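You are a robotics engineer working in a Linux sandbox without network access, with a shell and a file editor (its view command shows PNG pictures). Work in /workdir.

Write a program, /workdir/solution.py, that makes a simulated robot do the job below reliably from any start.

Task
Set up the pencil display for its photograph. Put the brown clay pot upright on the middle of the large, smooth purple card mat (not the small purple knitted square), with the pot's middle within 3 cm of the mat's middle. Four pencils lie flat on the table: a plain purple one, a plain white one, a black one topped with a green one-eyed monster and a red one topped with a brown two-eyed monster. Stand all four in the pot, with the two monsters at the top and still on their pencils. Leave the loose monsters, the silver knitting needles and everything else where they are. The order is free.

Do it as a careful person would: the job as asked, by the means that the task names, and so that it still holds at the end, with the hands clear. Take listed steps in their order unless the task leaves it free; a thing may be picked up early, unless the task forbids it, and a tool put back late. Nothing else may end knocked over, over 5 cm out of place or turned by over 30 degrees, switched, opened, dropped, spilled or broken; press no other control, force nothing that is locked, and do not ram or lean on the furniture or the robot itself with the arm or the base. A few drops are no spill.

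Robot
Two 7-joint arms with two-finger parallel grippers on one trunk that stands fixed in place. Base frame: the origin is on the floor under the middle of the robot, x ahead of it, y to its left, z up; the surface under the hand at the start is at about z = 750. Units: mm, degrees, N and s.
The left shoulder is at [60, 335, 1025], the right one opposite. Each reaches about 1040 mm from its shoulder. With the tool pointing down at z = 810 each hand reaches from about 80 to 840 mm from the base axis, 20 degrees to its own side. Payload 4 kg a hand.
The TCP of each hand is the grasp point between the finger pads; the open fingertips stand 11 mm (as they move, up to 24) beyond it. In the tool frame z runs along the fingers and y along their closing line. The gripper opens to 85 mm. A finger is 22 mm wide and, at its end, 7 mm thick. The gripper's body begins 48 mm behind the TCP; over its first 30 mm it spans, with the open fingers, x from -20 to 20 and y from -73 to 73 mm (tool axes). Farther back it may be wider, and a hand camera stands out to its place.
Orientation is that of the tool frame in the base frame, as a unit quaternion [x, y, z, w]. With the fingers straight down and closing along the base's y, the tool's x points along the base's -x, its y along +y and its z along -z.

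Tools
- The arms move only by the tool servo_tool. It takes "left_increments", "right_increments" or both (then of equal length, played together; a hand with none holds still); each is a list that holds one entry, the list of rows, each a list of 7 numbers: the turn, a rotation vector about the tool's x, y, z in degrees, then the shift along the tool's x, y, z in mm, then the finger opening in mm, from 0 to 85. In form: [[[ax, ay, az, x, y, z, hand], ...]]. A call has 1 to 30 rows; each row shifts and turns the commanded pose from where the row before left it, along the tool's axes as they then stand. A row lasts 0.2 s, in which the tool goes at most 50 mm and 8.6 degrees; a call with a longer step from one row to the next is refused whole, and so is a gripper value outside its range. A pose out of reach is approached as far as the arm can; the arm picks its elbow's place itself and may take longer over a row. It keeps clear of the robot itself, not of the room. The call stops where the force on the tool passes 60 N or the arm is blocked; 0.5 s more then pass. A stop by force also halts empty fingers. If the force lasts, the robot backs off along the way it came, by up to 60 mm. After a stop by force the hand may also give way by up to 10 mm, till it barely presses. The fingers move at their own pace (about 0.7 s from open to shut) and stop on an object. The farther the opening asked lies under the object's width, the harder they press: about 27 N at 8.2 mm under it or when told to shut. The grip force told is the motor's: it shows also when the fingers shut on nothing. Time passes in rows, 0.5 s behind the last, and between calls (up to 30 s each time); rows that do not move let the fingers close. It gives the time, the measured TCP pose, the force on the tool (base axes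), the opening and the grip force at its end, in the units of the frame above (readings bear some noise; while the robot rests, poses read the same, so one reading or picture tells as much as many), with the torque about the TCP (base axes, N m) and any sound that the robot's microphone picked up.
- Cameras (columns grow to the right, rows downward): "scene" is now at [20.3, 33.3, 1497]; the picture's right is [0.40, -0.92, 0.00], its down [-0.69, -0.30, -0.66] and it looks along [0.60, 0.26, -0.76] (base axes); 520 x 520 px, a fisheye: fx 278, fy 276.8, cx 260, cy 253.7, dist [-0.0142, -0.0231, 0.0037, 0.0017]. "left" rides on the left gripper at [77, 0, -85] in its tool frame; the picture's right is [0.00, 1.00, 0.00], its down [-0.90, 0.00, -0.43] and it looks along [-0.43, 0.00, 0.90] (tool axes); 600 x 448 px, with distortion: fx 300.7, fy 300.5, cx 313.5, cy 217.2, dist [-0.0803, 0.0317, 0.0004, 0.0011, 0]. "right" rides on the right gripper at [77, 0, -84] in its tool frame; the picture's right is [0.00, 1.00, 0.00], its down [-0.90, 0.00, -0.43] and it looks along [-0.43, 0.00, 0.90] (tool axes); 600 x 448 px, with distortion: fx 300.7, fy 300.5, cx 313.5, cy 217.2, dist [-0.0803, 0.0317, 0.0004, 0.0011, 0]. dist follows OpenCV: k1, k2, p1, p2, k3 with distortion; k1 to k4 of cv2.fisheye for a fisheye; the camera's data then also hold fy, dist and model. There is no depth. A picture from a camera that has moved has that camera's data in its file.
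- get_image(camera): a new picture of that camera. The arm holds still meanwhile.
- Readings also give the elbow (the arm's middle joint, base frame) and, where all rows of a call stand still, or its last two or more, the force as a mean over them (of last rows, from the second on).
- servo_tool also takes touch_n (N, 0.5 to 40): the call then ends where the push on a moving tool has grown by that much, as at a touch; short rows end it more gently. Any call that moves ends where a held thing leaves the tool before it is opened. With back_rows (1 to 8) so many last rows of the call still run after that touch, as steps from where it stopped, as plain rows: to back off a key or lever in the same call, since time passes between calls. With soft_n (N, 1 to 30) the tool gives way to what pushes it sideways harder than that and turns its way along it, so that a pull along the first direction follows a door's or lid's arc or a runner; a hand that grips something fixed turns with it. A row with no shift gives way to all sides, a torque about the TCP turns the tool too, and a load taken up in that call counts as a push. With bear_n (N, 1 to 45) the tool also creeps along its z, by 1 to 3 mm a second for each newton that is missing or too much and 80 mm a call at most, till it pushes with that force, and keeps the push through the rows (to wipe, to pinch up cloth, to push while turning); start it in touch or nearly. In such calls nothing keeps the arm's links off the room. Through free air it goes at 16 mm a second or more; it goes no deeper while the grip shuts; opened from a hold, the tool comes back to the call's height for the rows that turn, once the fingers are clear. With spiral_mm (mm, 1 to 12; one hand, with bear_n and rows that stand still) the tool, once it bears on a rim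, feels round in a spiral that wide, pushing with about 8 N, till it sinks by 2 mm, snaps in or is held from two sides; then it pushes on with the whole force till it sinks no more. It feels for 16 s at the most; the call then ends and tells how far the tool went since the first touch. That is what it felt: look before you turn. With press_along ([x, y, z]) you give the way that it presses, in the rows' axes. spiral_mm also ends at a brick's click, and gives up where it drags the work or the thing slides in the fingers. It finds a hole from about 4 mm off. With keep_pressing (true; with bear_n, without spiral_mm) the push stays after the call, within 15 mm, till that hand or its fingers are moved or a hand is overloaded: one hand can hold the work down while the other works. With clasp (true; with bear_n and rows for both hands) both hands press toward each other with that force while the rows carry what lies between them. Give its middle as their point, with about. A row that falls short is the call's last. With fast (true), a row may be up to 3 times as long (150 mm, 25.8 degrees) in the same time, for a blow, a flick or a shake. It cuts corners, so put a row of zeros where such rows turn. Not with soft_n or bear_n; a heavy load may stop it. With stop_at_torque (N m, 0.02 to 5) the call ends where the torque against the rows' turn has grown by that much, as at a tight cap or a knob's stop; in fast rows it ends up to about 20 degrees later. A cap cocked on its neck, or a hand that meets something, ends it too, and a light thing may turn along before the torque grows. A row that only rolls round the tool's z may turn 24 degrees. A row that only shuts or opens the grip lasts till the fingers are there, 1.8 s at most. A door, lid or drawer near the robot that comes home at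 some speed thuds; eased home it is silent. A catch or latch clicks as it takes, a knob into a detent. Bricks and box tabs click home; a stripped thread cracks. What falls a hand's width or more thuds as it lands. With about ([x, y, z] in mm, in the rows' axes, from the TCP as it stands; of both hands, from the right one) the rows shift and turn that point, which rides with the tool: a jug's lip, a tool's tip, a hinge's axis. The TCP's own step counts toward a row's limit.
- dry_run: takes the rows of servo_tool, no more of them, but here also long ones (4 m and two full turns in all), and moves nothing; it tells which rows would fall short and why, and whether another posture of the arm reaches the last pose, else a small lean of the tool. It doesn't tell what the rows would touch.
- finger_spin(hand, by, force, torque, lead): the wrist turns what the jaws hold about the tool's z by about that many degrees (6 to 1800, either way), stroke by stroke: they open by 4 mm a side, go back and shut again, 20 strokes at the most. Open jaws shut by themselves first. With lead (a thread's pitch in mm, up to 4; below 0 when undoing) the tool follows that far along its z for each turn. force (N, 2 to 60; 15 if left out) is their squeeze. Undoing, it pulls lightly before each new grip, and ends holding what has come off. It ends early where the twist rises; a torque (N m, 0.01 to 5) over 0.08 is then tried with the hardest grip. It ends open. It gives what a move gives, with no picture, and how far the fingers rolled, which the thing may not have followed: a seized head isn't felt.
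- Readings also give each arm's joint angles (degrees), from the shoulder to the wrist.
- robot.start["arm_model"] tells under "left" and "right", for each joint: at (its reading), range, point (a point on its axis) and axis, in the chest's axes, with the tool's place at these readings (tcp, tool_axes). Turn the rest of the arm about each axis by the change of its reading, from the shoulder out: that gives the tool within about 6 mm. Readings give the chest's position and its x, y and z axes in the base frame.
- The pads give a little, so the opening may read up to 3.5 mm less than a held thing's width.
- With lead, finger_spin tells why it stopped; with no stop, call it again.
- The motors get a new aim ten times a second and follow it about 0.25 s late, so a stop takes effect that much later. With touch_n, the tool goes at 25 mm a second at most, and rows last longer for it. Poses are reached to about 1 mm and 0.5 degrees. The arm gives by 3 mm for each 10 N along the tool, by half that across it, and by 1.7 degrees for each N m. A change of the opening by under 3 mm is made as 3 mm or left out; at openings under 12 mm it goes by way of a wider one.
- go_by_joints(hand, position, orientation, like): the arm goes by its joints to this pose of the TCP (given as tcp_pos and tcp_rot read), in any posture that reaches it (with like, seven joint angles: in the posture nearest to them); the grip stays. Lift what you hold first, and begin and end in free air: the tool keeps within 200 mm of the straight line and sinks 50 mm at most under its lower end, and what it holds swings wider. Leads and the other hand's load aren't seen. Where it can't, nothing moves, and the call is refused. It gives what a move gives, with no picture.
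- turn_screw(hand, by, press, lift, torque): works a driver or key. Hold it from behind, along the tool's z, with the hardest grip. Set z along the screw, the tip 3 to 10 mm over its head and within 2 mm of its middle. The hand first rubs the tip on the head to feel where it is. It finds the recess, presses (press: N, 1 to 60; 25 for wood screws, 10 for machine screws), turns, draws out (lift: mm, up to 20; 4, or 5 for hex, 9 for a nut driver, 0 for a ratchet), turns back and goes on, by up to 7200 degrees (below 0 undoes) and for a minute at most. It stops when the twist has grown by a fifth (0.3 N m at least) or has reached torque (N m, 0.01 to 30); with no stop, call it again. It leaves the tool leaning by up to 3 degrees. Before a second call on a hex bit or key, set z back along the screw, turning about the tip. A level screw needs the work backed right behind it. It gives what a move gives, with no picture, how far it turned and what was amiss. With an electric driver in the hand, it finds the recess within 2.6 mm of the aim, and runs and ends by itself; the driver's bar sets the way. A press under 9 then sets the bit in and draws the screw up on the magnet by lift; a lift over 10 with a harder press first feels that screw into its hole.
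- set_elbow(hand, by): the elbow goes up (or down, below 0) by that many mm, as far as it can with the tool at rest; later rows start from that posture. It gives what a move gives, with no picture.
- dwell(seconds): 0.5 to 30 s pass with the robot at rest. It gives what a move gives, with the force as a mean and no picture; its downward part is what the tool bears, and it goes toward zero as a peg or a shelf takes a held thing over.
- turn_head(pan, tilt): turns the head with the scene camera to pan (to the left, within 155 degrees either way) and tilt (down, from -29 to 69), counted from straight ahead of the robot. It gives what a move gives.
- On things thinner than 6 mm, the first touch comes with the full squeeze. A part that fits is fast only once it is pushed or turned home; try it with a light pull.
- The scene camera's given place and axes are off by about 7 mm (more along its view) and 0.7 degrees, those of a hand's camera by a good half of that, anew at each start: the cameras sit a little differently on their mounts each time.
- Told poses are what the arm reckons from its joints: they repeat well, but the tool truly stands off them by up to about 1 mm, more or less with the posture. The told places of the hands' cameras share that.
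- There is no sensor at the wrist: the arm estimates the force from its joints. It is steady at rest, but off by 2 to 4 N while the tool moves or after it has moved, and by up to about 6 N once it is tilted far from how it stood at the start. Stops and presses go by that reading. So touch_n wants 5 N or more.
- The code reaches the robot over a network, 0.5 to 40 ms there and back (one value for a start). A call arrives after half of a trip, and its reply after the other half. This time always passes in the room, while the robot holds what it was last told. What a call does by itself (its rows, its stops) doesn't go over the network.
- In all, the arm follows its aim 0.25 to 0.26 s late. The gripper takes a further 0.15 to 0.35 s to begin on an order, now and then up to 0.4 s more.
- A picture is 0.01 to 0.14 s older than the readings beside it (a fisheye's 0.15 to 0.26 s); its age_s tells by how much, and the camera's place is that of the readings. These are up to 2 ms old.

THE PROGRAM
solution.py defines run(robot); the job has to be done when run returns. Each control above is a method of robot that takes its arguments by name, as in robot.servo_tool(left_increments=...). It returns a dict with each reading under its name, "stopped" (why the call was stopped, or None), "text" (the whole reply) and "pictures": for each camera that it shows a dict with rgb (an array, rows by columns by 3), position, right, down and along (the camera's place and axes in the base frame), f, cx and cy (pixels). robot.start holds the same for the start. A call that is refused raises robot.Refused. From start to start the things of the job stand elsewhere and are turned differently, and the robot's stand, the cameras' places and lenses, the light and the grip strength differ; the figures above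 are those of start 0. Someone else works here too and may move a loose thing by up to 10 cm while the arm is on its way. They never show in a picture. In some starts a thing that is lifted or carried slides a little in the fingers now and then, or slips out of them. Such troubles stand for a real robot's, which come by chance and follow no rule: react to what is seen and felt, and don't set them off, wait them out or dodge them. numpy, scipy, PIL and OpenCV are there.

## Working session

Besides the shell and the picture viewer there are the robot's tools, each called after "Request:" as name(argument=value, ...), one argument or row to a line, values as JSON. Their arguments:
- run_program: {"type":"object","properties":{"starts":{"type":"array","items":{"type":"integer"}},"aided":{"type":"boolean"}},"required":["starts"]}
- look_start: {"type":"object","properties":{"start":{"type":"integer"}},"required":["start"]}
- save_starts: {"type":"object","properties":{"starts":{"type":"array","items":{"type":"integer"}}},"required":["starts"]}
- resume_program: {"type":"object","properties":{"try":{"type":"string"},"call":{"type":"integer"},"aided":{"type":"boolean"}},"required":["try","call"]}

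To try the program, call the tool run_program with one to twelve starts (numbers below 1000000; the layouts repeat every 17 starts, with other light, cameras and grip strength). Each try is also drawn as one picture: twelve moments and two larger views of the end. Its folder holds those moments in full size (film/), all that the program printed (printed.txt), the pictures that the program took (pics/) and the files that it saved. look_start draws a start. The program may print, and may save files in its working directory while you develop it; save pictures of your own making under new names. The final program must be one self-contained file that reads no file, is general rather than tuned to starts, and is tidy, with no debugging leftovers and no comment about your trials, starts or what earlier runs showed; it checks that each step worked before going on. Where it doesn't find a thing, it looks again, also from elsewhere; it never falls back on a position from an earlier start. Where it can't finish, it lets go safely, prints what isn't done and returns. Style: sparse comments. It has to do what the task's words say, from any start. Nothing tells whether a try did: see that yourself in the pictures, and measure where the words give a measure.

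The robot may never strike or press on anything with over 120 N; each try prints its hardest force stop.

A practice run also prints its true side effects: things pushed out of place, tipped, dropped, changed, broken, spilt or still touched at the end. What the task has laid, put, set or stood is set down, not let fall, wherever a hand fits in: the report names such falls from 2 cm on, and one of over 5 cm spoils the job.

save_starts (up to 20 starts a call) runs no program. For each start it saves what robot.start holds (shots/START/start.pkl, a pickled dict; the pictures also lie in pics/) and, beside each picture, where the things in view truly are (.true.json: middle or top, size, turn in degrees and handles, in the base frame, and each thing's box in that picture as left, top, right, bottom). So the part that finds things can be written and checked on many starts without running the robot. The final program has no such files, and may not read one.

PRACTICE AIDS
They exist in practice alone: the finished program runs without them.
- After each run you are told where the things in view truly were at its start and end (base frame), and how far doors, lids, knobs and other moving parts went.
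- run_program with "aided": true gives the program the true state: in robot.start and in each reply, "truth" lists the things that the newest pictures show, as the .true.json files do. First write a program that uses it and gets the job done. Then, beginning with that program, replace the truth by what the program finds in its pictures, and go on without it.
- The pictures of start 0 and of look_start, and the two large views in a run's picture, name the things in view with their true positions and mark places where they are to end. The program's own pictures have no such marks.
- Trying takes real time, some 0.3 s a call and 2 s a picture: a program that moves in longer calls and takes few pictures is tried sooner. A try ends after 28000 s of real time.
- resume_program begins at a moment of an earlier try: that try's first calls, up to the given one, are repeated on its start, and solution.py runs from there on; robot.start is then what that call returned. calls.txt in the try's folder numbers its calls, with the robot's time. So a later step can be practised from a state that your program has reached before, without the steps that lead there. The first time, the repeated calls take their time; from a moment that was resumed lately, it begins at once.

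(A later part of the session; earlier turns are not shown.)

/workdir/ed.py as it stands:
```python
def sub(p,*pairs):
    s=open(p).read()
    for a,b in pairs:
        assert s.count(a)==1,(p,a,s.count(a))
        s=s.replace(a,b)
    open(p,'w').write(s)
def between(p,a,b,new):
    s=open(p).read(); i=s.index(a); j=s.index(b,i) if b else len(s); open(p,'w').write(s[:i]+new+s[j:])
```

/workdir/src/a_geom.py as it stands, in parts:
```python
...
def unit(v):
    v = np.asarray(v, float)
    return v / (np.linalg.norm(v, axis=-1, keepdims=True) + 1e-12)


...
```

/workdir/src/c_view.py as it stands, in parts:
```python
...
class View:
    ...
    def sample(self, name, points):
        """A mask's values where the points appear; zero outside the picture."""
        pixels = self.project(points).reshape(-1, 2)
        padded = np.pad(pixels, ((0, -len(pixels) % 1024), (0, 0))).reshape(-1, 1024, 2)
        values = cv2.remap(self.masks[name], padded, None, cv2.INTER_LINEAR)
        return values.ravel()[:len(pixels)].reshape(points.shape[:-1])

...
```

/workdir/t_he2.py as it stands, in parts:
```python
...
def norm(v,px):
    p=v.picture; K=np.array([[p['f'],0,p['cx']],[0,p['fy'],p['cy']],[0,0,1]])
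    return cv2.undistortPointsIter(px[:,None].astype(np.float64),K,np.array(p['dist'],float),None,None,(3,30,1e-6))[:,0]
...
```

```bash
cd /workdir && cat src/d_find.py
```

```text
POT_HEIGHT, POT_WIDTH, POT_FLOOR, POT_MOUTH = 65.0, 65.0, 5.0, 23.0
POT_RINGS = ((1, 28.5), (25, 32.0), (64, 31.5))
MAT_SIZE = (160.0, 290.0)
MONSTER, MONSTER_RADIUS = 32.0, 25.0
RELEASE = 32.0
NEAR_EDGE = 220.0


@dataclass(frozen=True)
class Pencil:
    """Lengths count from the point; a lying pencil rises toward its monster."""
    colour: str
    cone: float
    shaft: float
    grip: float
    hand: str
    azimuth: float
    monster: str = ""
    rise: float = 0.0

    @property
    def lying_masks(self):
        return {"white": [["cool", "pale"]], "purple": [["purple"], ["lilac"]]}.get(self.colour, [[self.colour]])

    @property
    def held_masks(self):
        return [["white"], ["ivory"], ["pale"], ["shade"]] if self.colour == "white" else [[self.colour]]


PENCILS = (Pencil("white", 11, 160, 100, "right", 10), Pencil("purple", 11, 150, 95, "left", 10),
           Pencil("black", 18, 96, 88, "left", -65, "green", 8), Pencil("red", 18, 121, 104, "right", 80, "brown", 6))


def ring(radius, height, count=24):
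    return radius * bearing(np.arange(count) * 360 / count) + height * UP


def table_grid(middle, span, step):
    steps = np.arange(-span, span + 1, step)
    return at_height(middle, TABLE) + grid(steps, steps, [0])


def find_mat(view):
    """The mat's middle, if the view shows a purple rectangle of its size."""
    points = table_grid(view.eye + [200, 0, 0], 500, 3)
    side = round(len(points) ** 0.5)
    purple = ndimage.binary_opening((view.sample("mat", points) > 0.5).reshape(side, side), iterations=2)
    labels, count = ndimage.label(ndimage.binary_closing(purple, iterations=4))
    for label in range(1, count + 1):
        patch = points[labels.ravel() == label, :2].astype(np.float32)
        middle, size, _ = cv2.minAreaRect(patch)
        if (np.abs(np.sort(size) - MAT_SIZE) < 22).all() and len(patch) * 9 > 0.5 * np.prod(MAT_SIZE):
            return at_height(middle, TABLE)
    return None


def pot_outline(view, foot):
    """Points on the outline of a pot standing there, from its foot, and their outward directions."""
    body = np.vstack([ring(radius, height, 48) for height, radius in POT_RINGS])
    points = body[cv2.convexHull(view.project(foot + body), returnPoints=False)[:, 0]]
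    rays, spokes = unit(foot + points - view.eye), points - points.mean(0)
    return points, unit(spokes - rays * (spokes * rays).sum(1, keepdims=True))


def clay_share(view, feet):
    body = np.vstack([ring(24, 60, 8), ring(12, 35, 4), ring(20, 45, 6)])
    return view.sample("clay", feet[:, None] + body).mean(1)


def fit_pot(view, foot, sink=0):
    """The foot of the upright pot whose outline fits best near here, up to sink higher or lower, or None."""
    def contrast(feet, points, outward):
        inside, outside = feet[:, None] + points - outward, feet[:, None] + points + outward
        seen = view.sample("seen", outside)
        edge = seen * (view.sample("pot", inside) - view.sample("pot", outside))
        return edge.sum(1) / np.maximum(seen.sum(1), 24)

    for reach, stage in ((4.0, [(30, 3), (30, 3), (sink, 5)]), (2.0, [(4, 0.5), (4, 0.5), (min(sink, 5), 1)])):
        points, outward = pot_outline(view, foot)
        foot, score = search(lambda feet: contrast(feet, points, reach * outward), foot, stage)
    fit_pot.last = (round(float(score), 2), round(float(clay_share(view, foot[None])[0]), 2)) #DBG
    return foot if score > 0.36 and clay_share(view, foot[None])[0] > 0.5 else None


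def find_pot(view, middle, span):
    spots = table_grid(middle, span, 8)
    fill = clay_share(view, spots)
    for _ in range(3):
        spot = spots[np.argmax(fill)]
        fill[np.linalg.norm(spots - spot, axis=1) < 60] = -1
        foot = fit_pot(view, spot)
        if foot is not None:
            return foot
    return None


def cross_bearings(sightings):
    """The place on the table that agrees best with (view, place) pairs; bearings count more than ranges."""
    rays = [unit((place - view.eye)[:2]) for view, place in sightings]
    weights = [np.eye(2) - 0.9 * np.outer(ray, ray) for ray in rays]
    total = sum(weight @ place[:2] for weight, (_, place) in zip(weights, sightings))
    return at_height(np.linalg.solve(sum(weights), total), TABLE)


def ridge(view, masks, points, axes):
    """How clearly a pencil-wide stripe runs through the points, from -1 to 1, in all masks of any group."""
    across = unit(np.cross(axes, points - view.eye))

    def stripe(mask):
        far, left, right, beyond = (view.sample(mask, points + side * across) for side in (-5.5, -1.8, 1.8, 5.5))
        return (left + right) / 2 - np.maximum(far, beyond)

    return np.clip(np.max([np.min([stripe(mask) for mask in group], 0) for group in masks], 0), -1, 1)


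def monster_share(view, pencil, tips, axes):
    """How much monster shows round the pencils' tops."""
    spots = np.vstack([np.zeros(3), 13 * view.axes[:2], -13 * view.axes[:2]])
    return view.sample(pencil.monster, (tips + (pencil.shaft + MONSTER) * axes)[:, None] + spots).mean(1)


def pencil_fit(view, pencil, masks, tips, axes, begin=0):
    """For each guess: a score to climb, the stripe's mean clearness and how much of the shaft is seen."""
    along = np.linspace(max(begin, pencil.cone) + 1, pencil.shaft - 1, 22)
    beyond = [pencil.cone - 4, -6] if pencil.monster else [pencil.shaft + 3, pencil.shaft + 8, pencil.shaft + 14, 0, -6]
    beyond = [place for place in beyond if place > begin or not begin]
    points = tips[:, None] + np.r_[along, beyond][:, None] * axes[:, None]
    seen = view.sample("seen", points)
    stripe = ridge(view, masks, points, axes[:, None]) * seen
    stripe, extra, seen = stripe[:, :22].sum(1), np.maximum(stripe[:, 22:], 0).sum(1), seen[:, :22].sum(1)
    score = (stripe - 0.25 * seen - extra) / 22
    if pencil.monster:
        score = score + 0.3 * monster_share(view, pencil, tips, axes)
    return score, stripe / np.maximum(seen, 1), seen / 22


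def point_darkness(view, tip, axis):
    """How clearly a thin dark point shows at this end of a pencil."""
    across = unit(np.cross(axis, tip - view.eye))
    light = view.sample("light", tip + np.arange(0, 7.0)[:, None, None] * axis + np.arange(-5, 5.1, 0.5)[:, None] * across)
    return (np.minimum(light[:, :-12], light[:, 12:]) - light[:, 6:-6]).mean(0).max()


def fit_lying(view, pencil, point, heading, at, slide):
    """The best pencil lying near this point, which is about `at` from its tip: (score, tip, axis), or None."""
    masks, rise = pencil.lying_masks, np.radians(pencil.rise)

    def lines(trials):
        axes = bearing(heading + trials[:, 2]) * np.cos(rise) + np.sin(rise) * UP
        tips = point + trials[:, [1]] * bearing(heading + 90) - (at + trials[:, [0]]) * axes
        tips[:, 2] = TABLE + 3.8 - 18 * rise
        return tips, axes

    best, score = search(lambda trials: pencil_fit(view, pencil, masks, *lines(trials))[0], np.zeros(3),
                         [(slide, 6), (8, 2), (6, 2)], [(min(slide, 6), 1), (2, 0.5), (2, 0.5)])
    tips, axes = lines(best[None])
    _, clear, seen = pencil_fit(view, pencil, masks, tips, axes)
    fit_lying.last.append((round(float(score),2), round(float(clear[0]),2), round(float(seen[0]),2))) #DBG
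    topped = not pencil.monster or monster_share(view, pencil, tips, axes)[0] > 0.3
    return (score, tips[0], axes[0]) if clear[0] > 0.42 and seen[0] > 0.4 and topped else None


fit_lying.last = [] #DBG


def find_lying(view, pencil, middle, span):
    """The best pencil lying anywhere round this middle: (score, tip, axis), or None."""
    masks = pencil.lying_masks
    spots = table_grid(middle, span, 3) + (3.8 + pencil.rise * 0.7) * UP
    spots = spots[view.sample("seen", spots) * view.sample(pencil.colour, spots) * (spots[:, 0] > NEAR_EDGE) > 0.3]
    if not len(spots):
        return None
    spots = spots[np.argsort(-ridge(view, masks, spots[:, None], bearing(np.arange(0, 180, 45))).max(1))[:500]]
    headings = np.arange(0, 180, 4)
    axes = bearing(headings)[:, None]
    points = spots[:, None, None] + np.linspace(-35, 35, 8)[:, None] * axes
    strength = (ridge(view, masks, points, axes) * view.sample("seen", points)).mean(-1)
    found = []
    for _ in range(3):
        spot, way = np.unravel_index(np.argmax(strength), strength.shape)
        if strength[spot, way] < 0.25:
            break
        strength[np.linalg.norm(spots - spots[spot], axis=1) < 70] = -1
        for flip in (0, 180):
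            fit = fit_lying(view, pencil, spots[spot], headings[way] + flip, pencil.shaft / 2, 66)
            if fit:
                found.append((fit[0] + (0 if pencil.monster else point_darkness(view, *fit[1:]) / 2), *fit[1:]))
    return max(found, key=lambda fit: fit[0], default=None)


def find_held(view, pencil, tcp, frame, known):
    """Tip and axis, in the tool frame, of the pencil between the pads, or None; known is how it was last."""
    pinch = known[0] - known[1] * known[0][0] / known[1][0]
    pinch[2] = np.clip(pinch[2], 8, 22)
    reach = (pinch - known[0]) @ known[1]

    def lines(trials):
        axes = Rotation.from_rotvec(trials[:, [0]] * [0, 1, 0], degrees=True).apply(known[1])
        return pinch + trials[:, [1]] * np.cross(axes, [0, 1, 0]) - (reach + trials[:, [2]]) * axes, axes

    def fit(trials):
        tips, axes = lines(trials)
        return pencil_fit(view, pencil, pencil.held_masks, tcp + tips @ frame.T, axes @ frame.T)

    best, score = search(lambda trials: fit(trials)[0] - np.abs(trials) @ [3e-4, 2e-3, 1e-3], np.zeros(3),
                     [(99, 3), (24, 3), (72, 12)], [(3, 1), (3, 1), (12, 4)], [(1, 0.5), (1, 0.5), (4, 1)])
    _, clear, seen = fit(best[None])
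    best[2] *= abs(best[2]) > 8
    find_held.last = (best, round(float(score), 2), round(float(clear[0]), 2), round(float(seen[0]), 2)) #DBG
    tips, axes = lines(best[None])
    topped = pencil.monster and monster_share(view, pencil, tcp + tips @ frame.T, axes @ frame.T)[0] > 0.5
    return (tips[0], axes[0]) if clear[0] > (0.2 if topped else 0.5) and seen[0] > 0.2 else None


def find_standing(views, pencil, pot, known):
    """Tip and axis of the pencil if it stands in the pot, or None; known is its axis as it was last."""
    def lines(trials):
        feet, mouths = (pot + np.c_[trials[:, i:i + 2], np.full(len(trials), height)]
                        for i, height in ((0, POT_FLOOR), (2, POT_HEIGHT)))
        axes = unit(mouths - feet)
        return feet + trials[:, [4]] * axes, axes

    def fit(trials):
        return np.array([pencil_fit(view, pencil, [[pencil.colour]], *lines(trials), begin=72) for view in views])

    def score(trials):
        inside = np.maximum(np.hypot(*trials[:, :2].T), np.hypot(*trials[:, 2:4].T)) < POT_MOUTH
        scores = np.full(len(trials), -9.0)
        if inside.any():
            scores[inside] = fit(trials[inside])[:, 0].mean(0) - 3e-3 * np.abs(trials[inside, 4]) \
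                + 0.15 * (lines(trials[inside])[1] @ known - 1)
        return scores

    best, quality = search(score, np.zeros(5), [(20, 5)] * 2 + [(21, 3)] * 2 + [(0, 1)],
                     [(3, 1.5)] * 2 + [(2, 1)] * 2 + [(12, 4)])
    tips, axes = lines(best[None])
    clear = fit(best[None])[:, 1, 0]
    share = np.array([monster_share(view, pencil, tips, axes)[0] if pencil.monster else 0 for view in views])
    find_standing.last = (best, round(float(quality), 2), (clear * 100).round(), (share * 100).round()) #DBG
    stands = share.max() > 0.6 and quality > 0.35 if pencil.monster else clear.max() > 0.4
    return (tips[0], axes[0]) if stands else None
```

```bash
cd /workdir && cat src/e_plan.py
```

```text
@dataclass
class Grasp:
    hand: str
    position: np.ndarray
    frame: np.ndarray
    opening: float

    def backed(self, by):
        """The pose on the way in, so far before the grasp."""
        return self.position + by * unit(UP - self.frame[:, 2]), self.frame


def shortfall(room, wanted):
    return np.maximum(0, wanted - room)


def pencil_balls(pencil, tips, axes):
    """Centres and radii of balls that make up the pencil."""
    along = np.r_[np.arange(0, pencil.shaft + 1, 6.0), [pencil.shaft + MONSTER] * bool(pencil.monster)]
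    return tips[..., None, :] + along[:, None] * axes[..., None, :], np.where(along > pencil.shaft + 1, MONSTER_RADIUS, 4.0)


def display_balls(pot, standing):
    """Balls that make up the pot, if given, and the pencils in it."""
    parts = [pencil_balls(pencil, *line) for pencil, line in standing.items()]
    if pot is not None:
        parts += [(pot + ring(28, height, 16), np.full(16, 5.0)) for height in (25, 45, 61)]
    centres, radii = zip((np.zeros((1, 3)), np.zeros(1)), *parts)
    return np.vstack(centres), np.concatenate(radii)


def hand_room(positions, frames, opening, balls, wall):
    """For each pose, the hand's distance to the balls and to the backdrop."""
    corners = positions[:, None] + hand_corners(opening) @ frames.transpose(0, 2, 1)
    gaps = hand_gap(balls[0], positions[:, None], frames, opening) - balls[1]
    return np.minimum(gaps.min(1), wall - corners[..., 0].max(1))


def clutter(view, points):
    """Share of the points that the view does not show against bare table."""
    seen = view.sample("seen", points)
    return (seen * (1 - view.sample("bare", points)) + 0.15 * (1 - seen)).mean(-1)


def holding_frames(held_axis, axes, forwards):
    """Tool frames that give the held pencil these axes, with the fingers pointing about forwards."""
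    normal = np.cross(held_axis, [0, 1, 0]) * np.sign(held_axis[0])
    normals = unit(forwards - axes * (forwards * axes).sum(-1, keepdims=True))
    return np.stack([axes, np.cross(normals, axes), normals], -1) @ np.array([held_axis, np.cross(normal, held_axis), normal])


def cheapest(costs, limit, build):
    """The cheapest choice under the limit for which build gives a plan."""
    for i in np.argsort(costs)[:120]:
        plan = costs[i] < limit and build(i)
        if plan:
            log('   plan cost %.1f' % costs[i], 'best %.1f' % costs.min()) #DBG
            return plan
    return None


def plan_pot_grasp(rig, view, pot, goal, standing):
    """A grasp round the pot's belly, from the side, that also serves at the goal."""
    choices = grid([1, -1], [20, 0, 40, -20, 60], [40, 52, 64])
    side, heading, lean = choices.T
    frames = np.array([tool_frame(-s * h, slope) for s, h, slope in choices])
    positions = pot + 33 * UP - 4 * frames[:, :, 2]
    fingers = grid([-12, 12], [-62, -52, -42, 42, 52, 62], [-25, -8, 12])
    room = np.min([hand_room(positions + by * unit(UP - frames[:, :, 2]), frames, OPEN,
                             display_balls(None, standing), rig.wall) for by in (0, 30, 70)], 0)
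    costs = np.abs(heading - 20) / 20 + (lean - 40) / 8 - side * (pot[1] + goal[1]) / 200 + shortfall(room, 10) \
        + 20 * clutter(view, positions[:, None] + fingers @ frames.transpose(0, 2, 1))

    def build(i):
        grasp = Grasp(HANDS[int(side[i] < 0)], positions[i], frames[i], OPEN)
        poses = [grasp.backed(150), grasp.backed(0), (grasp.position + goal - pot + 30 * UP, grasp.frame)]
        return rig.arms[grasp.hand].postures(poses) and grasp

    return cheapest(costs, 25, build)


def plan_pencil_grasp(rig, view, pencil, line, balls, retry):
    """A fingertip grasp on a lying pencil, from straight above where that can be reached."""
    tip, axis = line
    shifts = [0, -5, -12, -25] if pencil.monster else [0, -10, 10, -20, 22, -35, 35]
    choices = grid([1, -1], shifts, [30, 18], [0, 180], [0, 15, -15, 30, -30, 45, -45], [0, 12, -12])
    choices = choices[(choices[:, 5] == 0) | (choices[:, 2] < 20)]
    side, shift, opening, flip, pitch, roll = choices.T
    frames = Rotation.from_euler("ZYX", np.c_[azimuth(axis) + flip, pitch + 180, roll], degrees=True).as_matrix() @ turn("z", 180)
    spots = tip + (pencil.grip + shift)[:, None] * axis
    spots[:, 2] = TABLE + 3.8
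    pinch = np.c_[7 * np.clip(-4 * frames[:, 2, 0], -1, 1), np.zeros(len(choices)), np.full(len(choices), 20.2)]
    positions = spots - (frames @ pinch[..., None])[..., 0]

    own = pencil_balls(pencil, tip, axis)
    room = np.min([hand_room(positions + by * unit(UP - frames[:, :, 2]), frames, 30, balls, rig.wall) for by in (0, 40, 90)], 0)
    if pencil.monster:
        room = np.minimum(room, 10 + hand_room(positions, frames, 30, (own[0][-1:], own[1][-1:]), 1e4))
    corners = positions[:, None] + hand_corners(30) @ frames.transpose(0, 2, 1)
    behind = hand_corners(30)[:, 2] < -40
    prints = grid([-12, -4] + [4, 12] * (not pencil.monster), [-1.0, -0.75, -0.5, 0.5, 0.75, 1.0], [0])
    prints = spots[:, None] + (prints * np.c_[np.ones(len(choices)), opening / 2 + 10, opening][:, None]) \
        @ turn("z", azimuth(axis)).T - 3 * UP
    costs = 3.0 * (side != SIDE[pencil.hand]) + np.abs(shift + 10 * (retry % 3) * (pencil.grip > 90)) / 8 + 1.5 * (opening < 30) + 4.0 * (flip > 0) \
        + np.abs(pitch) / 6 + np.abs(roll) / 1.5 + shortfall(room, 8) + 25 * clutter(view, prints) \
        + shortfall(corners[:, behind, 2].min(1) - TABLE, 20)
    reach = np.linalg.norm(positions - 300 * frames[:, :, 2] - np.c_[np.full(len(side), 60), 335 * side, np.full(len(side), 1025)], axis=1)

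    def build(i):
        grasp = Grasp(HANDS[int(side[i] < 0)], positions[i], frames[i], opening[i])
        return rig.arms[grasp.hand].postures([grasp.backed(125), grasp.backed(0)]) and grasp

    return cheapest(costs + 100 * (reach > 760), 40, build)


@dataclass
class Insertion:
    """The tool frame, the tip's way from before the pot down to its floor, and the hand's shifts after it."""
    frame: np.ndarray
    way: np.ndarray
    aside: np.ndarray
    back: np.ndarray

    def pose(self, held, stage):
        return self.way[stage] - self.frame @ held[0], self.frame


def plan_insertion(rig, hand, pencil, held, pot, standing, retry):
    """The pencil goes in leaning nearly as it will rest, if possible away from the fingers."""
    choices = grid(np.arange(-180, 180, 10), [5, 0, -5, 9], np.arange(-10, 61, 10), [24, 17])
    swing, offset, heading, lean = choices.T
    toward, forwards = bearing(pencil.azimuth + swing), bearing(-SIDE[hand] * heading)
    axes = unit(UP + np.tan(np.radians(lean))[:, None] * toward)
    frames = holding_frames(held[1], axes, forwards)
    lift = np.clip(86 + held[0][0] / held[1][0], 1, 15)
    floor = pot + (POT_FLOOR + lift) * UP - 12 * toward + offset[:, None] * np.cross(UP, toward)
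    over = floor + 20 * toward + (80 - lift) * UP
    ways = np.stack([over - 115 * forwards + 25 * UP, over + 20 * UP, over, floor + (55 - lift) * axes, floor], 1)
    sideways = (toward * frames[:, :, 1]).sum(1)
    asides = 13 * sideways[:, None] * frames[:, :, 1]
    backs = unit(np.maximum(-frames[:, :, 2], [-1, -1, 0.1]))

    costs = np.abs(swing) / 20 + np.abs(offset - 5) / 5 + np.abs(heading - 20) / 20 + (24 - lean) / 7
    costs = costs + 3 * bool(pencil.monster) * (1 - (toward * forwards).sum(1)) + 2 * retry * (costs < 0.8)
    balls, (centres, radii) = display_balls(pot, standing), display_balls(None, standing)
    crowding = np.zeros((3, len(choices)))
    carried = [(ways[:, 0] + ways[:, 1]) / 2, ways[:, 1], ways[:, 3], floor]
    for tips, opening in [(tips, 8) for tips in carried] + [(floor + by, RELEASE) for by in (0, asides, asides + 30 * backs)]:
        positions = tips - frames @ held[0]
        corners = positions[:, None] + hand_corners(opening) @ frames.transpose(0, 2, 1)
        floors = TABLE + np.interp(np.linalg.norm((corners - pot)[..., :2], axis=-1), [100, 200], [10, 45])
        room = np.minimum(hand_room(positions, frames, opening, balls, rig.wall), (corners[..., 2] - floors).min(1))
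        crowding[0] = np.maximum(crowding[0], shortfall(room, 8) / 2 + shortfall(room, 4))
    for tips in carried:
        mine, sizes = pencil_balls(pencil, tips, axes)
        gaps = np.linalg.norm(mine[:, :, None] - centres, axis=-1) - sizes[:, None] - radii
        bulky = (sizes[:, None] + radii > 10) | (mine[:, :, None, 2] > pot[2] + POT_HEIGHT + 25)
        crowding[1:] = np.maximum(crowding[1:], [shortfall(gaps.min((1, 2)), 1) / 5,
                                                 shortfall(np.where(bulky, gaps, 99).min((1, 2)), 6) / 3])
        costs = costs + shortfall(rig.wall - (mine[..., 0] + sizes).max(1), 5) / 4

    def build(i):
        plan = Insertion(frames[i], ways[i], asides[i], backs[i])
        log('   insertion', choices[i], crowding[:, i]) #DBG
        return rig.arms[hand].postures([plan.pose(held, stage) for stage in (0, 2, 4)]) and plan

    return cheapest(costs + crowding.sum(0), 9 + 2 * retry, build)


def plan_lay_down(rig, views, hand, pencil, held):
    """A pose that lays the held pencil on a bare part of the table, within easy reach."""
    choices = grid(np.arange(380, 621, 20), np.arange(-200, 201, 20), np.arange(0, 360, 30))
    spots, axes = np.c_[choices[:, :2], np.full(len(choices), TABLE)], bearing(choices[:, 2])
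    patch = grid(np.arange(-130, 101, 12), [-45, -30, -15, 0, 15, 30, 45])
    points = spots[:, None] + patch[:, [0]] * axes[:, None] + patch[:, [1]] * np.cross(UP, axes)[:, None]
    free = np.max([view.sample("bare", points) * view.sample("seen", points) for view in views], 0).mean(1)
    costs = 200 * (1 - free) + np.linalg.norm(spots[:, :2] - [500, 60 * SIDE[hand]], axis=1) / 100 \
        + shortfall(points[..., 0].min(1), NEAR_EDGE + 60)
    slope = np.degrees(np.arctan(held[1][2] / held[1][0])) + np.sign(held[1][0]) * pencil.rise
    level = np.radians(np.clip(slope, -45, 45))
    frames = holding_frames(np.sign(held[1][0]) * np.array([np.cos(level), 0, np.sin(level)]), axes, -UP)

    def build(i):
        grasp = Grasp(hand, spots[i] + 28 * UP, frames[i], 30)
        return rig.arms[hand].postures([(grasp.position + 130 * UP, frames[i]), grasp.backed(0)]) and grasp

    return cheapest(costs, 1e3, build)
```

```bash
cd /workdir && cat src/f_job.py
```

```text
OVERVIEWS = ((400, 0), (620, 0), (850, 0), (420, 220), (420, -220), (650, 220), (650, -220), (850, 150), (850, -150))


class Job:
    def __init__(self, robot):
        self.rig = Rig(robot)
        self.gauge, self.mount, self.aim = {hand: [] for hand in HANDS}, {}, dict.fromkeys(HANDS, np.zeros(3))
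        for hand in HANDS:
            self.calibrate(hand, robot.start["pictures"][hand])
        self.overviews, self.table_views = {}, []
        self.mat = self.pot = self.pot_view = self.held = None
        self.standing, self.released = {}, {}
        self.tries = dict.fromkeys(PENCILS, 0)
        self.inspected = self.just_placed = False

    def calibrate(self, hand, picture):
        self.gauge[hand].append(View(picture, *self.rig.pose(hand), OPEN))
        self.mount[hand] = mount_error(self.gauge[hand]), colour_cast(self.gauge[hand])

    def look(self, hand):
        rig = self.rig
        picture = rig.call("get_image", camera=hand)["pictures"][hand]
        if len(self.gauge[hand]) < 3 and rig.width(hand) > OPEN - 1:
            self.calibrate(hand, picture)
        view = View(picture, *rig.pose(hand), rig.width(hand), *self.mount[hand], self.aim[hand])
        view.hide(*rig.pose(OTHER[hand]), hand_boxes(rig.width(OTHER[hand])))
        return view

    def overview(self, spot, hand):
        """A picture from high above this spot of the table."""
        hand = hand if spot[1] == 0 else HANDS[spot[1] < 0]
        eye = np.array([min(spot[0], 620), spot[1] + 40 * SIDE[hand] * (spot[1] == 0), TABLE + 390])
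        frame = tool_frame(0, 12 + np.degrees(np.arctan2(spot[0] - eye[0], 390)))
        self.rig.travel(hand, (eye - frame @ CAMERA, frame))
        self.overviews[spot] = self.look(hand)
        return self.overviews[spot]

    def survey(self, name, find, hand):
        """What find sees in the stored overviews or else in new ones, with the view that showed it."""
        for spot in OVERVIEWS:
            try:
                view = self.overviews.get(spot) or self.overview(spot, hand)
            except Trouble:
                continue
            found = find(view)
            if found is not None:
                return found, view
        self.overviews.clear()
        raise Trouble(f"the {name} is nowhere to be seen")

    def take_post(self, hand, side=48):
        """Brings the camera low beside the mat, where it sees the pot against the backdrop."""
        frame = tool_frame(-SIDE[hand] * (side + 8), 60, camera_up=False)
        eye = at_height(self.mat, TABLE + 175) - 360 * bearing(-SIDE[hand] * side)
        self.rig.travel(hand, (eye - frame @ CAMERA, frame))

    def watch(self, hand, side=48):
        self.take_post(hand, side)
        return self.look(hand)

    def locate_mat(self):
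        self.table_views = [self.overview(spot, "right") for spot in OVERVIEWS[:3]]
        self.mat, _ = self.survey("mat", find_mat, "right")
        self.rig.wall, self.rig.middle = self.mat[0] + MAT_SIZE[0] / 2 + 15, self.mat[1]

    def locate_pot(self):
        self.pot, self.pot_view = self.survey("pot", lambda view: find_pot(view, view.eye + [100, 0, 0], 420), "right")

    def lose_pot(self):
        self.pot, self.inspected, self.just_placed = None, False, False
        self.overviews.clear()

    def pot_is_placed(self):
        return self.pot is not None and np.linalg.norm(self.pot - self.mat) < (23 if self.released else 12)

    def see_pot(self, hand, span):
        """Where this hand's camera shows the pot; if pencils hide it, where it was."""
        self.pot_view = self.look(hand)
        pot = find_pot(self.pot_view, self.pot, span)
        return self.pot if pot is None and self.standing else pot

    def reach_pot(self):
        """Brings the open fingers round the pot, looking at every stage."""
        rig = self.rig
        for _ in range(6):
            grasp = plan_pot_grasp(rig, self.pot_view, self.pot, self.mat, self.standing)
            if not grasp:
                break
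            rig.grip(grasp.hand, OPEN)
            rig.travel(grasp.hand, grasp.backed(150), grasp.backed(0), (grasp.position + self.mat - self.pot, grasp.frame))
            for by in (150, 75, 35, 0):
                stopped = by < 150 and rig.glide(grasp.hand, *grasp.backed(by), pace=12, touch_n=10)
                pot = self.see_pot(grasp.hand, 140)
                if stopped or pot is None or np.linalg.norm(pot - self.pot) > (12 if by == 150 else 5):
                    break
                grasp.position, self.pot = grasp.position + pot - self.pot, pot
            else:
                return grasp
            rig.glide(grasp.hand, *grasp.backed(150))
            self.pot = self.see_pot(grasp.hand, 200)
            if self.pot is None:
                break
        self.lose_pot()
        raise Trouble("the pot is not where it can be grasped")

    def place_pot(self):
        rig = self.rig
        grasp = self.reach_pot()
        hand, hang = grasp.hand, self.pot - grasp.position
        self.inspected, rig.tall = False, None
        try:
            rig.grip(hand, 0)
            target = self.pot + 25 * UP
            for _ in range(30):
                if abs(rig.width(hand) - POT_WIDTH) > 8:
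                    raise Trouble("the pot is not in the fingers")
                if rig.glide(hand, target - hang, grasp.frame, pace=12):
                    raise Trouble("carrying the pot was stopped")
                here = rig.pose(hand)[0] + hang
                foot = fit_pot(self.look(hand), here, 30)
                log('   carry', foot, foot is not None and foot - here, rig.width(hand)) #DBG
                if foot is not None and np.linalg.norm(foot - here) > 8:
                    hang, here = hang + foot - here, foot
                left = np.linalg.norm((self.mat - here)[:2])
                if left < 3:
                    break
                target = at_height(here + (self.mat - here) * min(1, 70 / left) * (here[2] > TABLE + 16), TABLE + 25)
        finally:
            if abs(rig.width(hand) - POT_WIDTH) < 8:
                rig.lower(hand, TABLE - 10 - hang[2])
            rig.grip(hand, OPEN)
            grasp.position = rig.pose(hand)[0]
            rig.glide(hand, *grasp.backed(60), pace=12)
            rig.glide(hand, *grasp.backed(150))
            self.pot = at_height(grasp.position + hang, TABLE)
            self.pot, self.just_placed = self.see_pot(hand, 160), not self.standing
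            if self.pot is None:
                self.lose_pot()

    def sight_pot(self):
        """Looks at the pot from both sides; gives the views and (hand, view, foot) where it shows."""
        views = [self.look(hand) for hand in HANDS]
        feet = [find_pot(view, self.pot, 140) for view in views]
        return views, [(hand, view, foot) for hand, view, foot in zip(HANDS, views, feet) if foot is not None]

    def inspect(self):
        """Finds the pot, the mat and the pencils that stand in the pot, from both sides."""
        rig = self.rig
        rig.tall = self.pot[:2]
        for hand in sorted(HANDS, key=lambda h: -rig.pose(h)[0][0]):
            rig.grip(hand, OPEN)
            self.take_post(hand)
        views, sightings = self.sight_pot()
        if not sightings:
            self.lose_pot()
            raise Trouble("the pot is not seen upright on the mat")
        pot = cross_bearings([sighting[1:] for sighting in sightings])
        log('   pot', pot - self.pot, [s[2] - self.pot for s in sightings]) #DBG
        if self.just_placed and np.linalg.norm(pot - self.pot) < 8:
            for hand, view, foot in sightings:
                self.aim[hand] = self.aim[hand] + aim_error(view, foot + 33 * UP, self.pot + 33 * UP)
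            log('   aim', np.degrees(list(self.aim.values()))) #DBG
            pot = self.pot
        self.pot, self.pot_view, self.just_placed = pot, views[0], False
        mats = [(view, mat) for view, mat in zip(views, map(find_mat, views)) if mat is not None]
        if len(mats) == 2 and np.linalg.norm(cross_bearings(mats) - self.mat) > 10:
            self.mat = cross_bearings(mats)
        self.standing = {}
        for side in (None, 15, 30):
            if side:
                views.append(self.watch(HANDS[side > 20], side))
            for pencil in self.released.keys() - self.standing.keys():
                line = find_standing(views, pencil, self.pot, self.released[pencil])
                log('   standing?', pencil.colour, find_standing.last) #DBG
                if line:
                    self.standing[pencil] = line
            if len(self.standing) == len(self.released):
                break
        if len(self.standing) < len(self.released):
            self.overviews.clear()
        self.released, self.inspected = {pencil: axis for pencil, (_, axis) in self.standing.items()}, True

    def reach_pencil(self, pencil):
        """Brings the open fingertips down to the table round a lying pencil, looking at every stage."""
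        rig = self.rig

        def find(view, span=420, middle=None):
            fit = find_lying(view, pencil, view.eye + [100, 0, 0] if middle is None else middle, span)
            return fit[1:] if fit and fit[0] > 0.3 else None

        line, view = self.survey(f"{pencil.colour} pencil", find, pencil.hand)
        balls, planned = display_balls(self.pot, self.standing), None
        for _ in range(8):
            grasp = plan_pencil_grasp(rig, view, pencil, line, balls, self.tries[pencil] - 1)
            if not grasp:
                raise Trouble(f"the {pencil.colour} pencil cannot be grasped where it lies")
            hand = grasp.hand
            rig.grip(hand, grasp.opening)
            rig.travel(hand, grasp.backed(125), grasp.backed(0))
            if planned and planned.hand == hand and np.linalg.norm(planned.position - grasp.position) < 25 \
                    and angle_between(planned.frame, grasp.frame) < 10:
                line = self.descend(grasp, pencil, line)
                if line:
                    return grasp, line
                rig.glide(hand, *grasp.backed(125))
            planned, view = grasp, self.look(hand)
            line = find(view, 220, grasp.position)
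            if line is None:
                break
        self.overviews.clear()
        raise Trouble(f"the {pencil.colour} pencil is no longer where it was")

    def descend(self, grasp, pencil, line):
        """The pencil's line once the fingertips touch the table, or None if it is not between them."""
        rig, hand = self.rig, grasp.hand
        for by in (55, 16, 0):
            if by:
                stopped = rig.glide(hand, *grasp.backed(by), pace=15, touch_n=8)
            else:
                rig.glide(hand, grasp.position + 7 * UP, grasp.frame, pace=5, touch_n=8)
                rig.lower(hand, grasp.position[2] - 7)
                stopped = rig.pose(hand)[0][2] > grasp.position[2] + 3.5
                log('   touch', rig.pose(hand)[0] - grasp.position) #DBG
                rig.shift(hand, 0.7 * UP)
            spot = line[0] + pencil.grip * line[1]
            fit = fit_lying(self.look(hand), pencil, spot, azimuth(line[1]), pencil.grip, 0)
            log('   descend', by, fit_lying.last[-1], fit and fit[1] + pencil.grip * fit[2] - spot) #DBG
            if stopped or not fit:
                return None
            aside = (fit[1] + pencil.grip * fit[2] - spot) @ grasp.frame[:, 1]
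            if abs(aside) > 5 or abs(wrap(azimuth(fit[2]) - azimuth(line[1]))) > 5:
                return None
            grasp.position, line = grasp.position + aside * grasp.frame[:, 1] * (by > 0), fit[1:]
        return line

    def hold(self, hand, pencil, held):
        ends = np.array([0, pencil.shaft + 2 * MONSTER * bool(pencil.monster)])
        self.rig.load[hand] = held[0] + ends[:, None] * held[1]

    def let_go(self, hand, opening):
        self.rig.grip(hand, opening)
        self.rig.load[hand] = np.zeros((0, 3))

    def holds_pencil(self, hand):
        return self.rig.opening[hand] == 0 and 3.5 < self.rig.width(hand) < 10

    def move_pencil(self, pencil):
        """Picks the pencil up and stands it in the pot, or lays it down again if it sits badly in the fingers."""
        rig = self.rig
        grasp, (tip, axis) = self.reach_pencil(pencil)
        hand = grasp.hand
        rig.grip(hand, 0)
        position, frame = rig.pose(hand)
        self.held = (tip - position) @ frame * [1, 0, 1], unit(axis @ frame * [1, 0, 1])
        log('   held', self.held, rig.width(hand)) #DBG
        try:
            if not self.holds_pencil(hand):
                self.let_go(hand, grasp.opening)
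            self.hold(hand, pencil, self.held)
            rig.glide(hand, *grasp.backed(110 if pencil.monster else 145), pace=15)
            if not self.holds_pencil(hand):
                raise Trouble(f"the {pencil.colour} pencil is not in the fingers")
            self.stand(hand, pencil)
        finally:
            if self.holds_pencil(hand):
                self.lay_down(hand, pencil)
            self.let_go(hand, OPEN)
            if pencil not in self.released:
                self.overviews.clear()

    def see_held(self, hand, pencil):
        """Measures the held pencil with the other hand's camera; tells whether it or the pot has shifted."""
        if not self.holds_pencil(hand):
            raise Trouble(f"the {pencil.colour} pencil left the fingers")
        for side in (48, 28, 62):
            try:
                view = self.watch(OTHER[hand], side)
            except Trouble:
                continue
            held = find_held(view, pencil, *self.rig.pose(hand), self.held)
            log('   see_held', find_held.last) #DBG
            if held:
                break
        else:
            raise Trouble(f"the {pencil.colour} pencil is not seen in the fingers")
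        before, self.held = self.held, held
        self.hold(hand, pencil, held)
        pot = find_pot(view, self.pot, 140)
        drift = np.zeros(3) if pot is None else pot - self.pot
        log('   drift', drift) #DBG
        if np.linalg.norm(drift) > 12:
            self.pot, self.inspected = pot, False
            self.standing = {other: (tip + drift, axis) for other, (tip, axis) in self.standing.items()}
            return True
        return held[1] @ before[1] < np.cos(np.radians(6)) or np.linalg.norm(held[0] - before[0]) > 16

    def stand(self, hand, pencil):
        rig, jams = self.rig, 0
        for _ in range(6):
            plan = plan_insertion(rig, hand, pencil, self.held, self.pot, self.standing, jams + (self.tries[pencil] > 2))
            if not plan:
                raise Trouble(f"the {pencil.colour} pencil sits badly in the fingers")
            rig.travel(hand, *[plan.pose(self.held, stage) for stage in (0, 2, 4)])
            if self.see_held(hand, pencil):
                continue
            self.inspected = False
            try:
                for stage, pace, check in ((1, 20, True), (2, 10, False), (3, 8, True), (4, 5, False)):
                    goal = plan.pose(self.held, stage)
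                    if rig.glide(hand, *goal, pace, touch_n=6) and self.holds_pencil(hand):
                        rig.glide(hand, *goal, 3, touch_n=5)
                    short = np.linalg.norm(rig.pose(hand)[0] - goal[0])
                    jams += short > 15
                    if short > 15 or check and self.see_held(hand, pencil):
                        break
                else:
                    self.let_go(hand, RELEASE)
                    rig.shift(hand, plan.aside, pace=5)
                    return
            finally:
                self.withdraw(hand, pencil, plan)
        raise Trouble(f"the {pencil.colour} pencil does not go into the pot")

    def withdraw(self, hand, pencil, plan):
        """Leaves the pot, drawing the pencil out first if it is still held."""
        rig = self.rig
        position, frame = rig.pose(hand)
        if self.holds_pencil(hand):
            tip, axis = position + frame @ self.held[0], frame @ self.held[1]
            if axis[2] > 0.7 and tip[2] < TABLE + POT_HEIGHT:
                rig.shift(hand, axis * (TABLE + POT_HEIGHT + 6 - tip[2]) / axis[2], pace=8)
            rise = shortfall((rig.pose(hand)[0] + frame @ self.held[0])[2], TABLE + POT_HEIGHT + 40)
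            rig.shift(hand, rise * UP, pace=12)
        if self.holds_pencil(hand):
            rig.shift(hand, plan.way[0] - plan.way[1], pace=15)
        else:
            self.released[pencil] = frame @ self.held[1]
            self.let_go(hand, RELEASE)
            rig.shift(hand, 40 * plan.back, pace=8)
            rig.shift(hand, 90 * plan.back + 20 * UP)

    def lay_down(self, hand, pencil):
        rig = self.rig
        place = plan_lay_down(rig, self.table_views, hand, pencil, self.held)
        if not place:
            raise Trouble("there is no place to lay the pencil")
        rig.travel(hand, (place.position + 130 * UP, place.frame), place.backed(0))
        rig.glide(hand, place.position + 50 * UP, pace=10, touch_n=6)
        rig.lower(hand, TABLE + 10)
        rig.shift(hand, 1.5 * UP)
        self.let_go(hand, place.opening)
        rig.glide(hand, *place.backed(125), pace=15)

    def step(self):
        """Does the next thing that is needed; false once there is none."""
        if self.mat is None:
            self.locate_mat()
        elif self.pot is None:
            self.locate_pot()
        elif not self.inspected and (self.released or self.pot_is_placed()):
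            self.inspect()
        elif not self.pot_is_placed():
            self.place_pot()
        else:
            waiting = [pencil for pencil in PENCILS if pencil not in self.standing and self.tries[pencil] < 6]
            if not waiting:
                return False
            self.tries[waiting[0]] += 1
            self.move_pencil(waiting[0])
        return True

    def finish(self):
        for hand in HANDS:
            self.rig.park(hand)
        undone = [f"the {pencil.colour} pencil is not in the pot" for pencil in PENCILS if pencil not in self.standing]
        if self.mat is None or not self.pot_is_placed():
            undone.insert(0, "the pot is not on the middle of the mat")
        print("Not done: " + "; ".join(undone) if undone else "The display is set up.")


def run(robot):
    job, troubles = Job(robot), 0
    job.rig.park("left")
    for _ in range(60):
        try:
            if troubles > 14 or not job.step():
                break
        except (Trouble, robot.Refused) as trouble:
            troubles += 1
            print(f"Looking again: {trouble}")
            log('TROUBLE', trouble) #DBG
    job.finish()
```

```bash
cd /workdir && cat t_l2.py tl.py src/z_dbg.py src/z_fault.py sm.py && ls runs | tail -20
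```

```text
# find_lying on every overview / reach / descend view vs truth
from tl import *
import collections
cols=sys.argv[1].split(); S=collections.defaultdict(list)
for run in sys.argv[2:]:
  for f in sorted(glob.glob(f'runs/{run}*/*.pkl')):
    kind=f.split('/')[-1][4:9]
    if kind not in('overv','reach','desce'): continue
    v=W(f)
    for P in PENCILS:
        if P.colour not in cols: continue
        t=find(v.truth,*SPEC[P.colour][:2]); lying=t and t['centre'][2]<775
        c=np.array(t['centre']) if t else None
        if kind!='overv' and not(lying and np.linalg.norm((c-v.tcp)[:2])<110): continue
        fit=find_lying(v,P,v.eye+[100,0,0],420) if kind=='overv' else find_lying(v,P,v.tcp,220)
        if fit and fit[0]<=0.3: fit=None
        e=np.linalg.norm(fit[1]+fit[2]*SPEC[P.colour][1]/2-c) if fit and t else np.nan
        px=v.project(c) if t else None
        vis=lying and v.sample('seen',c[None])[0]>0.5 and 40<px[0]<560 and 40<px[1]<400
        k='ok' if e<12 else 'false' if fit else 'miss' if vis else 'none'
        S[P.colour,kind,k].append((round(float(fit[0]),2) if fit else 0,f[5:-4],(fit[1]+70*fit[2]).round() if fit else c))
for k in sorted(S):
    print(k,len(S[k]),np.percentile([100*s[0] for s in S[k]],[0,10,50,100]))
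    if k[2] in('false','miss'):
        for s in S[k][:6]: print('     ',*s)
import pickle,glob,sys,time,json,numpy as np,cv2
from PIL import Image
np.set_printoptions(precision=1,suppress=True,linewidth=200)
def log(*a): print(*a)
exec(''.join(open(f).read() for f in sorted(glob.glob('/workdir/src/[a-w]_*.py'))))
def V(f):
    p,st,tr=pickle.load(open(f,'rb')); h=f[:-4].split('_')[-1]
    v=View(p,np.array(st[h+'_tcp_pos']),Rotation.from_quat(st[h+'_tcp_rot']).as_matrix(),st[h+'_grip_width']); v.truth=tr; v.hand=h; v.file=f; v.st=st
    return v
def find(tr,name,L=None):
    for t in tr:
        if t['name']==name and 'centre' in t and (L is None or t['size'][2]==L): return t
def show(tiles,cols,path='/tmp/a.png'):
    t=list(tiles)
    while len(t)%cols: t.append(t[0]*0)
    Image.fromarray(np.vstack([np.hstack(t[i:i+cols]) for i in range(0,len(t),cols)]).astype(np.uint8)).save(path)
CAL=pickle.load(open('/workdir/cal.pkl','rb')); TINT={}
def VC(f):
    p,st,tr=pickle.load(open(f,'rb')); h=f[:-4].split('_')[-1]; run='/'.join(f.split('/')[:2]); s=int(run.split('start')[1])
    if (s,h) not in TINT: TINT[s,h]=colour_cast([View(pickle.load(open(f'shots/{s}/start.pkl','rb'))['pictures'][h],np.zeros(3),np.eye(3),85)])
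    v=View(p,np.array(st[h+'_tcp_pos']),Rotation.from_quat(st[h+'_tcp_rot']).as_matrix(),st[h+'_grip_width'],CAL[run,h],TINT[s,h]); v.truth=tr; v.hand=h; v.file=f; v.st=st
    return v
SPEC={'white':('blunt pencil',160,None),'purple':('blunt pencil',150,None),'black':('pencil',135,'one-eyed monster topper'),'red':('pencil',157,'two-eyed monster topper')}
def W(f):
    p,st,tr,cal=pickle.load(open(f,'rb')); h=f[:-4].split('_')[-1]
    pose=lambda h:(np.array(st[h+'_tcp_pos']),Rotation.from_quat(st[h+'_tcp_rot']).as_matrix())
    v=View(p,*pose(h),st[h+'_grip_width'],*cal); v.other=pose(OTHER[h]); v.hide(*v.other,hand_boxes(st[OTHER[h]+'_grip_width'])); v.truth=tr; v.hand=h; v.file=f; v.st=st
    return v


import pickle, time, traceback
np.set_printoptions(precision=1, suppress=True, linewidth=200)
def log(*a):
    with open('log.txt', 'a') as f: print(*a, file=f)
SPEC={'white':('blunt pencil',160),'purple':('blunt pencil',150),'black':('pencil',135),'red':('pencil',157)}
def _find(tr,name,L=None):
    for t in tr:
        if t['name']==name and 'centre' in t and (L is None or t['size'][2]==L): return t
_N=[0]; _look=Job.look
def look(self,hand):
    v=_look(self,hand); _N[0]+=1
    st=[f.name for f in traceback.extract_stack() if f.name not in('watch','look','wrapped','<listcomp>')][-1]
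    tr=self.rig.state.get('truth')
    pickle.dump((v.picture,{k:x for k,x in self.rig.state.items() if k not in('pictures','text','truth')},tr,(*self.mount[hand],self.aim[hand])),open(f'{_N[0]:03d}_{st}_{hand}.pkl','wb'))
    s=''
    if tr:
        for k,a in [('pot',('clay pot',))]+list(SPEC.items()):
            t=_find(tr,*a)
            if t: s+=f" {k}{tuple(int(x) for x in t['centre'])}/{t['tilt']}".replace(', ',',')
    log(f'  look {_N[0]} {st} {hand} t{self.rig.state["time"]:.0f}',s)
    return v
Job.look=look
def _wrap(name):
    f=getattr(Job,name)
    def wrapped(self,*a):
        log('>',name,*[getattr(x,'colour',x) for x in a if isinstance(x,(str,Pencil))],'t%.0f'%self.rig.state['time'],'cpu%.0f'%time.process_time())
        r=f(self,*a)
        if name in('inspect','place_pot','locate_mat'): log('   = mat',self.mat,'pot',self.pot,[(p.colour,round(float(azimuth(l[1]))),round(float(np.degrees(np.arccos(l[1][2]))))) for p,l in self.standing.items()])
        return r
    setattr(Job,name,wrapped)
for _n in('locate_mat','locate_pot','place_pot','inspect','move_pencil','stand','withdraw','lay_down','finish'): _wrap(_n)

_see=Job.see_held
def see_held(self,hand,pencil):
    r=_see(self,hand,pencil); tr=self.rig.state.get('truth'); t=tr and _find(tr,*SPEC[pencil.colour])
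    if t:
        p,f=self.rig.pose(hand)
        log('   helderr',pencil.colour,(np.array(t['centre'])-p)@f-self.held[0]-self.held[1]*SPEC[pencil.colour][1]/2,'tilt%.0f'%(t['tilt']-np.degrees(np.arccos((f@self.held[1])[2]))),'held',*self.held,r)
    return r
Job.see_held=see_held

# practice only: drops each pencil once, at a chosen stage
_F={}; _stand=Job.stand; _see2=Job.see_held; _follow=Rig.follow
def _drop(rig,hand,why):
    log('   INJECT',why,rig.pose(hand)[0])
    rig.rows(hand,[[0,0,0,0,0,0,24]]*3); rig.rows(hand,[[0,0,0,0,0,0,0]]*3); _F['now']=None
def stand(self,hand,pencil):
    rng=_F.setdefault('rng',np.random.default_rng(int(abs(self.rig.robot.start['right_tcp_pos'][1])*10)+SALT))
    _F['now']=None
    if pencil not in _F and pencil.colour in WHICH:
        _F[pencil]=1; _F['now']=rng.choice(STAGES); _F['n']=0; _F['hand']=hand
    return _stand(self,hand,pencil)
def see_held2(self,hand,pencil):
    _F['n']=_F.get('n',0)+1
    if _F.get('now')==['','before','over','in'][min(_F['n'],3)]: _drop(self.rig,hand,pencil.colour+' '+_F['now'])
    return _see2(self,hand,pencil)
def follow(self,hand,route,pose):
    if _F.get('now') in('lift','mid') and hand==_F['hand']:
        if _F['now']=='mid' and len(route)>1:
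            q=route[(len(route)-1)//2]; _follow(self,hand,route[:(len(route)+1)//2],[v[0] for v in self.arms[hand].forward(q)[:2]])
        _drop(self,hand,_F['now']); raise Trouble('injected drop')
    return _follow(self,hand,route,pose)
Job.stand=stand; Job.see_held=see_held2; Rig.follow=follow
# sm.py NNN : compact summary of a batch
import sys,glob,re,numpy as np
for d in sorted(glob.glob(f'runs/{sys.argv[1]}_*'),key=lambda d:int(d.split('start')[1])):
    L=open(d+'/log.txt').read().splitlines(); out=[]; last={}; hist={}
    for i,l in enumerate(L):
        if l.startswith('  look'):
            for k,x,y,z,t in re.findall(r'(\w+)\((-?\d+),(-?\d+),(-?\d+)\)/(\d+)',l):
                p=np.array([x,y,z],float); q=last.get(k)
                if q is not None and 'place_pot' not in l and max(p[2],q[0][2])<(790 if k=='pot' else 780) and np.linalg.norm(p-q[0])>12: out.append(f'{i}:MOVE {k} {q[0].astype(int)}>{p.astype(int)}')
                last[k]=(p,int(t))
        elif l.startswith('TROUBLE'): out.append(f'{i}:'+l[12:60])
        elif 'INJECT' in l: out.append(f'{i}:'+l[3:].split('[')[0])
        elif 'REFUSED' in l: out.append(f'{i}:REFUSED')
        elif 'stopped:' in l and 'force on the tool changed' not in l: out.append(f'{i}:'+l[12:80])
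        elif 'helderr' in l and l.endswith('True'): out.append(f'{i}:slip '+l.split()[1]+' '+l.split('held ')[1])
        elif l.startswith('> lay_down'): out.append(f'{i}:lay')
    pot=last.get('pot')
    print(d[5:],L[-1][:8],*[f'{k[0]}{k[-1]}:{np.degrees(np.arctan2(*(v[0]-pot[0])[1::-1])):.0f}/{v[1]}/z{v[0][2]:.0f}' for k,v in last.items() if k!='pot'],'|',' | '.join(out)[:900])
011_start8
011_start9
012_start14
012_start15
012_start16
012_start17
012_start22
012_start23
012_start24
012_start28
013_start22
013_start24
013_start6
015_start0
015_start1
015_start3
016_start0
016_start1
016_start3
016_start5
```

```bash
cd /workdir && cp -r src bak/v4 && python - <<'E'
from ed import *
sub('src/d_find.py',("""    across = unit(np.cross(axes, points - view.eye))

    def stripe(mask):
        far, left, right, beyond = (view.sample(mask, points + side * across) for side in (-5.5, -1.8, 1.8, 5.5))
""","""    across = unit(np.cross(axes, points - view.eye))
    flank = np.maximum(5.5, 3.5 + np.linalg.norm(points - view.eye, axis=-1, keepdims=True) / 150)

    def stripe(mask):
        far, left, right, beyond = (view.sample(mask, points + side * across) for side in (-flank, -1.8, 1.8, flank))
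"""))
E
time python t_l2.py purple 016_start0 016_start1 012
```

```text
('purple', 'desce', 'false') 60 [30. 37. 54. 66.]
      0.61 016_start0/053_descend_left [817.  57. 754.]
      0.42 016_start0/054_descend_left [820.  58. 754.]
      0.36 016_start0/055_descend_left [820.  58. 754.]
      0.56 016_start0/057_descend_left [818.  58. 754.]
      0.43 016_start0/058_descend_left [820.  58. 754.]
      0.6 016_start0/061_descend_left [818.  57. 754.]
('purple', 'desce', 'miss') 10 [0. 0. 0. 0.]
      0 016_start0/050_descend_left [799.  56. 756.]
      0 016_start0/078_descend_left [800.  56. 756.]
      0 016_start0/081_descend_left [800.  56. 756.]
      0 016_start0/114_descend_left [800.  56. 756.]
      0 016_start0/121_descend_left [800.  56. 756.]
      0 016_start0/146_descend_left [800.  56. 756.]
('purple', 'desce', 'ok') 66 [32.  40.5 73.  89. ]
('purple', 'overv', 'false') 19 [31.  32.8 42.  54. ]
      0.51 016_start0/047_overview_left [821.  55. 754.]
      0.5 016_start0/075_overview_left [821.  55. 754.]
      0.54 016_start0/102_overview_left [821.  55. 754.]
      0.52 016_start0/128_overview_left [821.  55. 754.]
      0.5 016_start0/154_overview_left [821.  54. 754.]
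      0.37 016_start1/048_overview_left [855. 153. 754.]
('purple', 'overv', 'none') 42 [0. 0. 0. 0.]
('purple', 'overv', 'ok') 32 [41.  75.1 79.  82. ]
('purple', 'reach', 'false') 39 [51. 52. 55. 59.]
      0.51 016_start0/048_reach_pencil_left [818.  58. 754.]
      0.55 016_start0/051_reach_pencil_left [818.  58. 754.]
      0.56 016_start0/052_reach_pencil_left [817.  58. 754.]
      0.58 016_start0/056_reach_pencil_left [817.  58. 754.]
      0.55 016_start0/060_reach_pencil_left [817.  58. 754.]
      0.56 016_start0/064_reach_pencil_left [817.  58. 754.]
('purple', 'reach', 'ok') 28 [41.  48.2 56.5 85. ]
real	0m59.119s
user	0m58.118s
sys	0m2.086s
```

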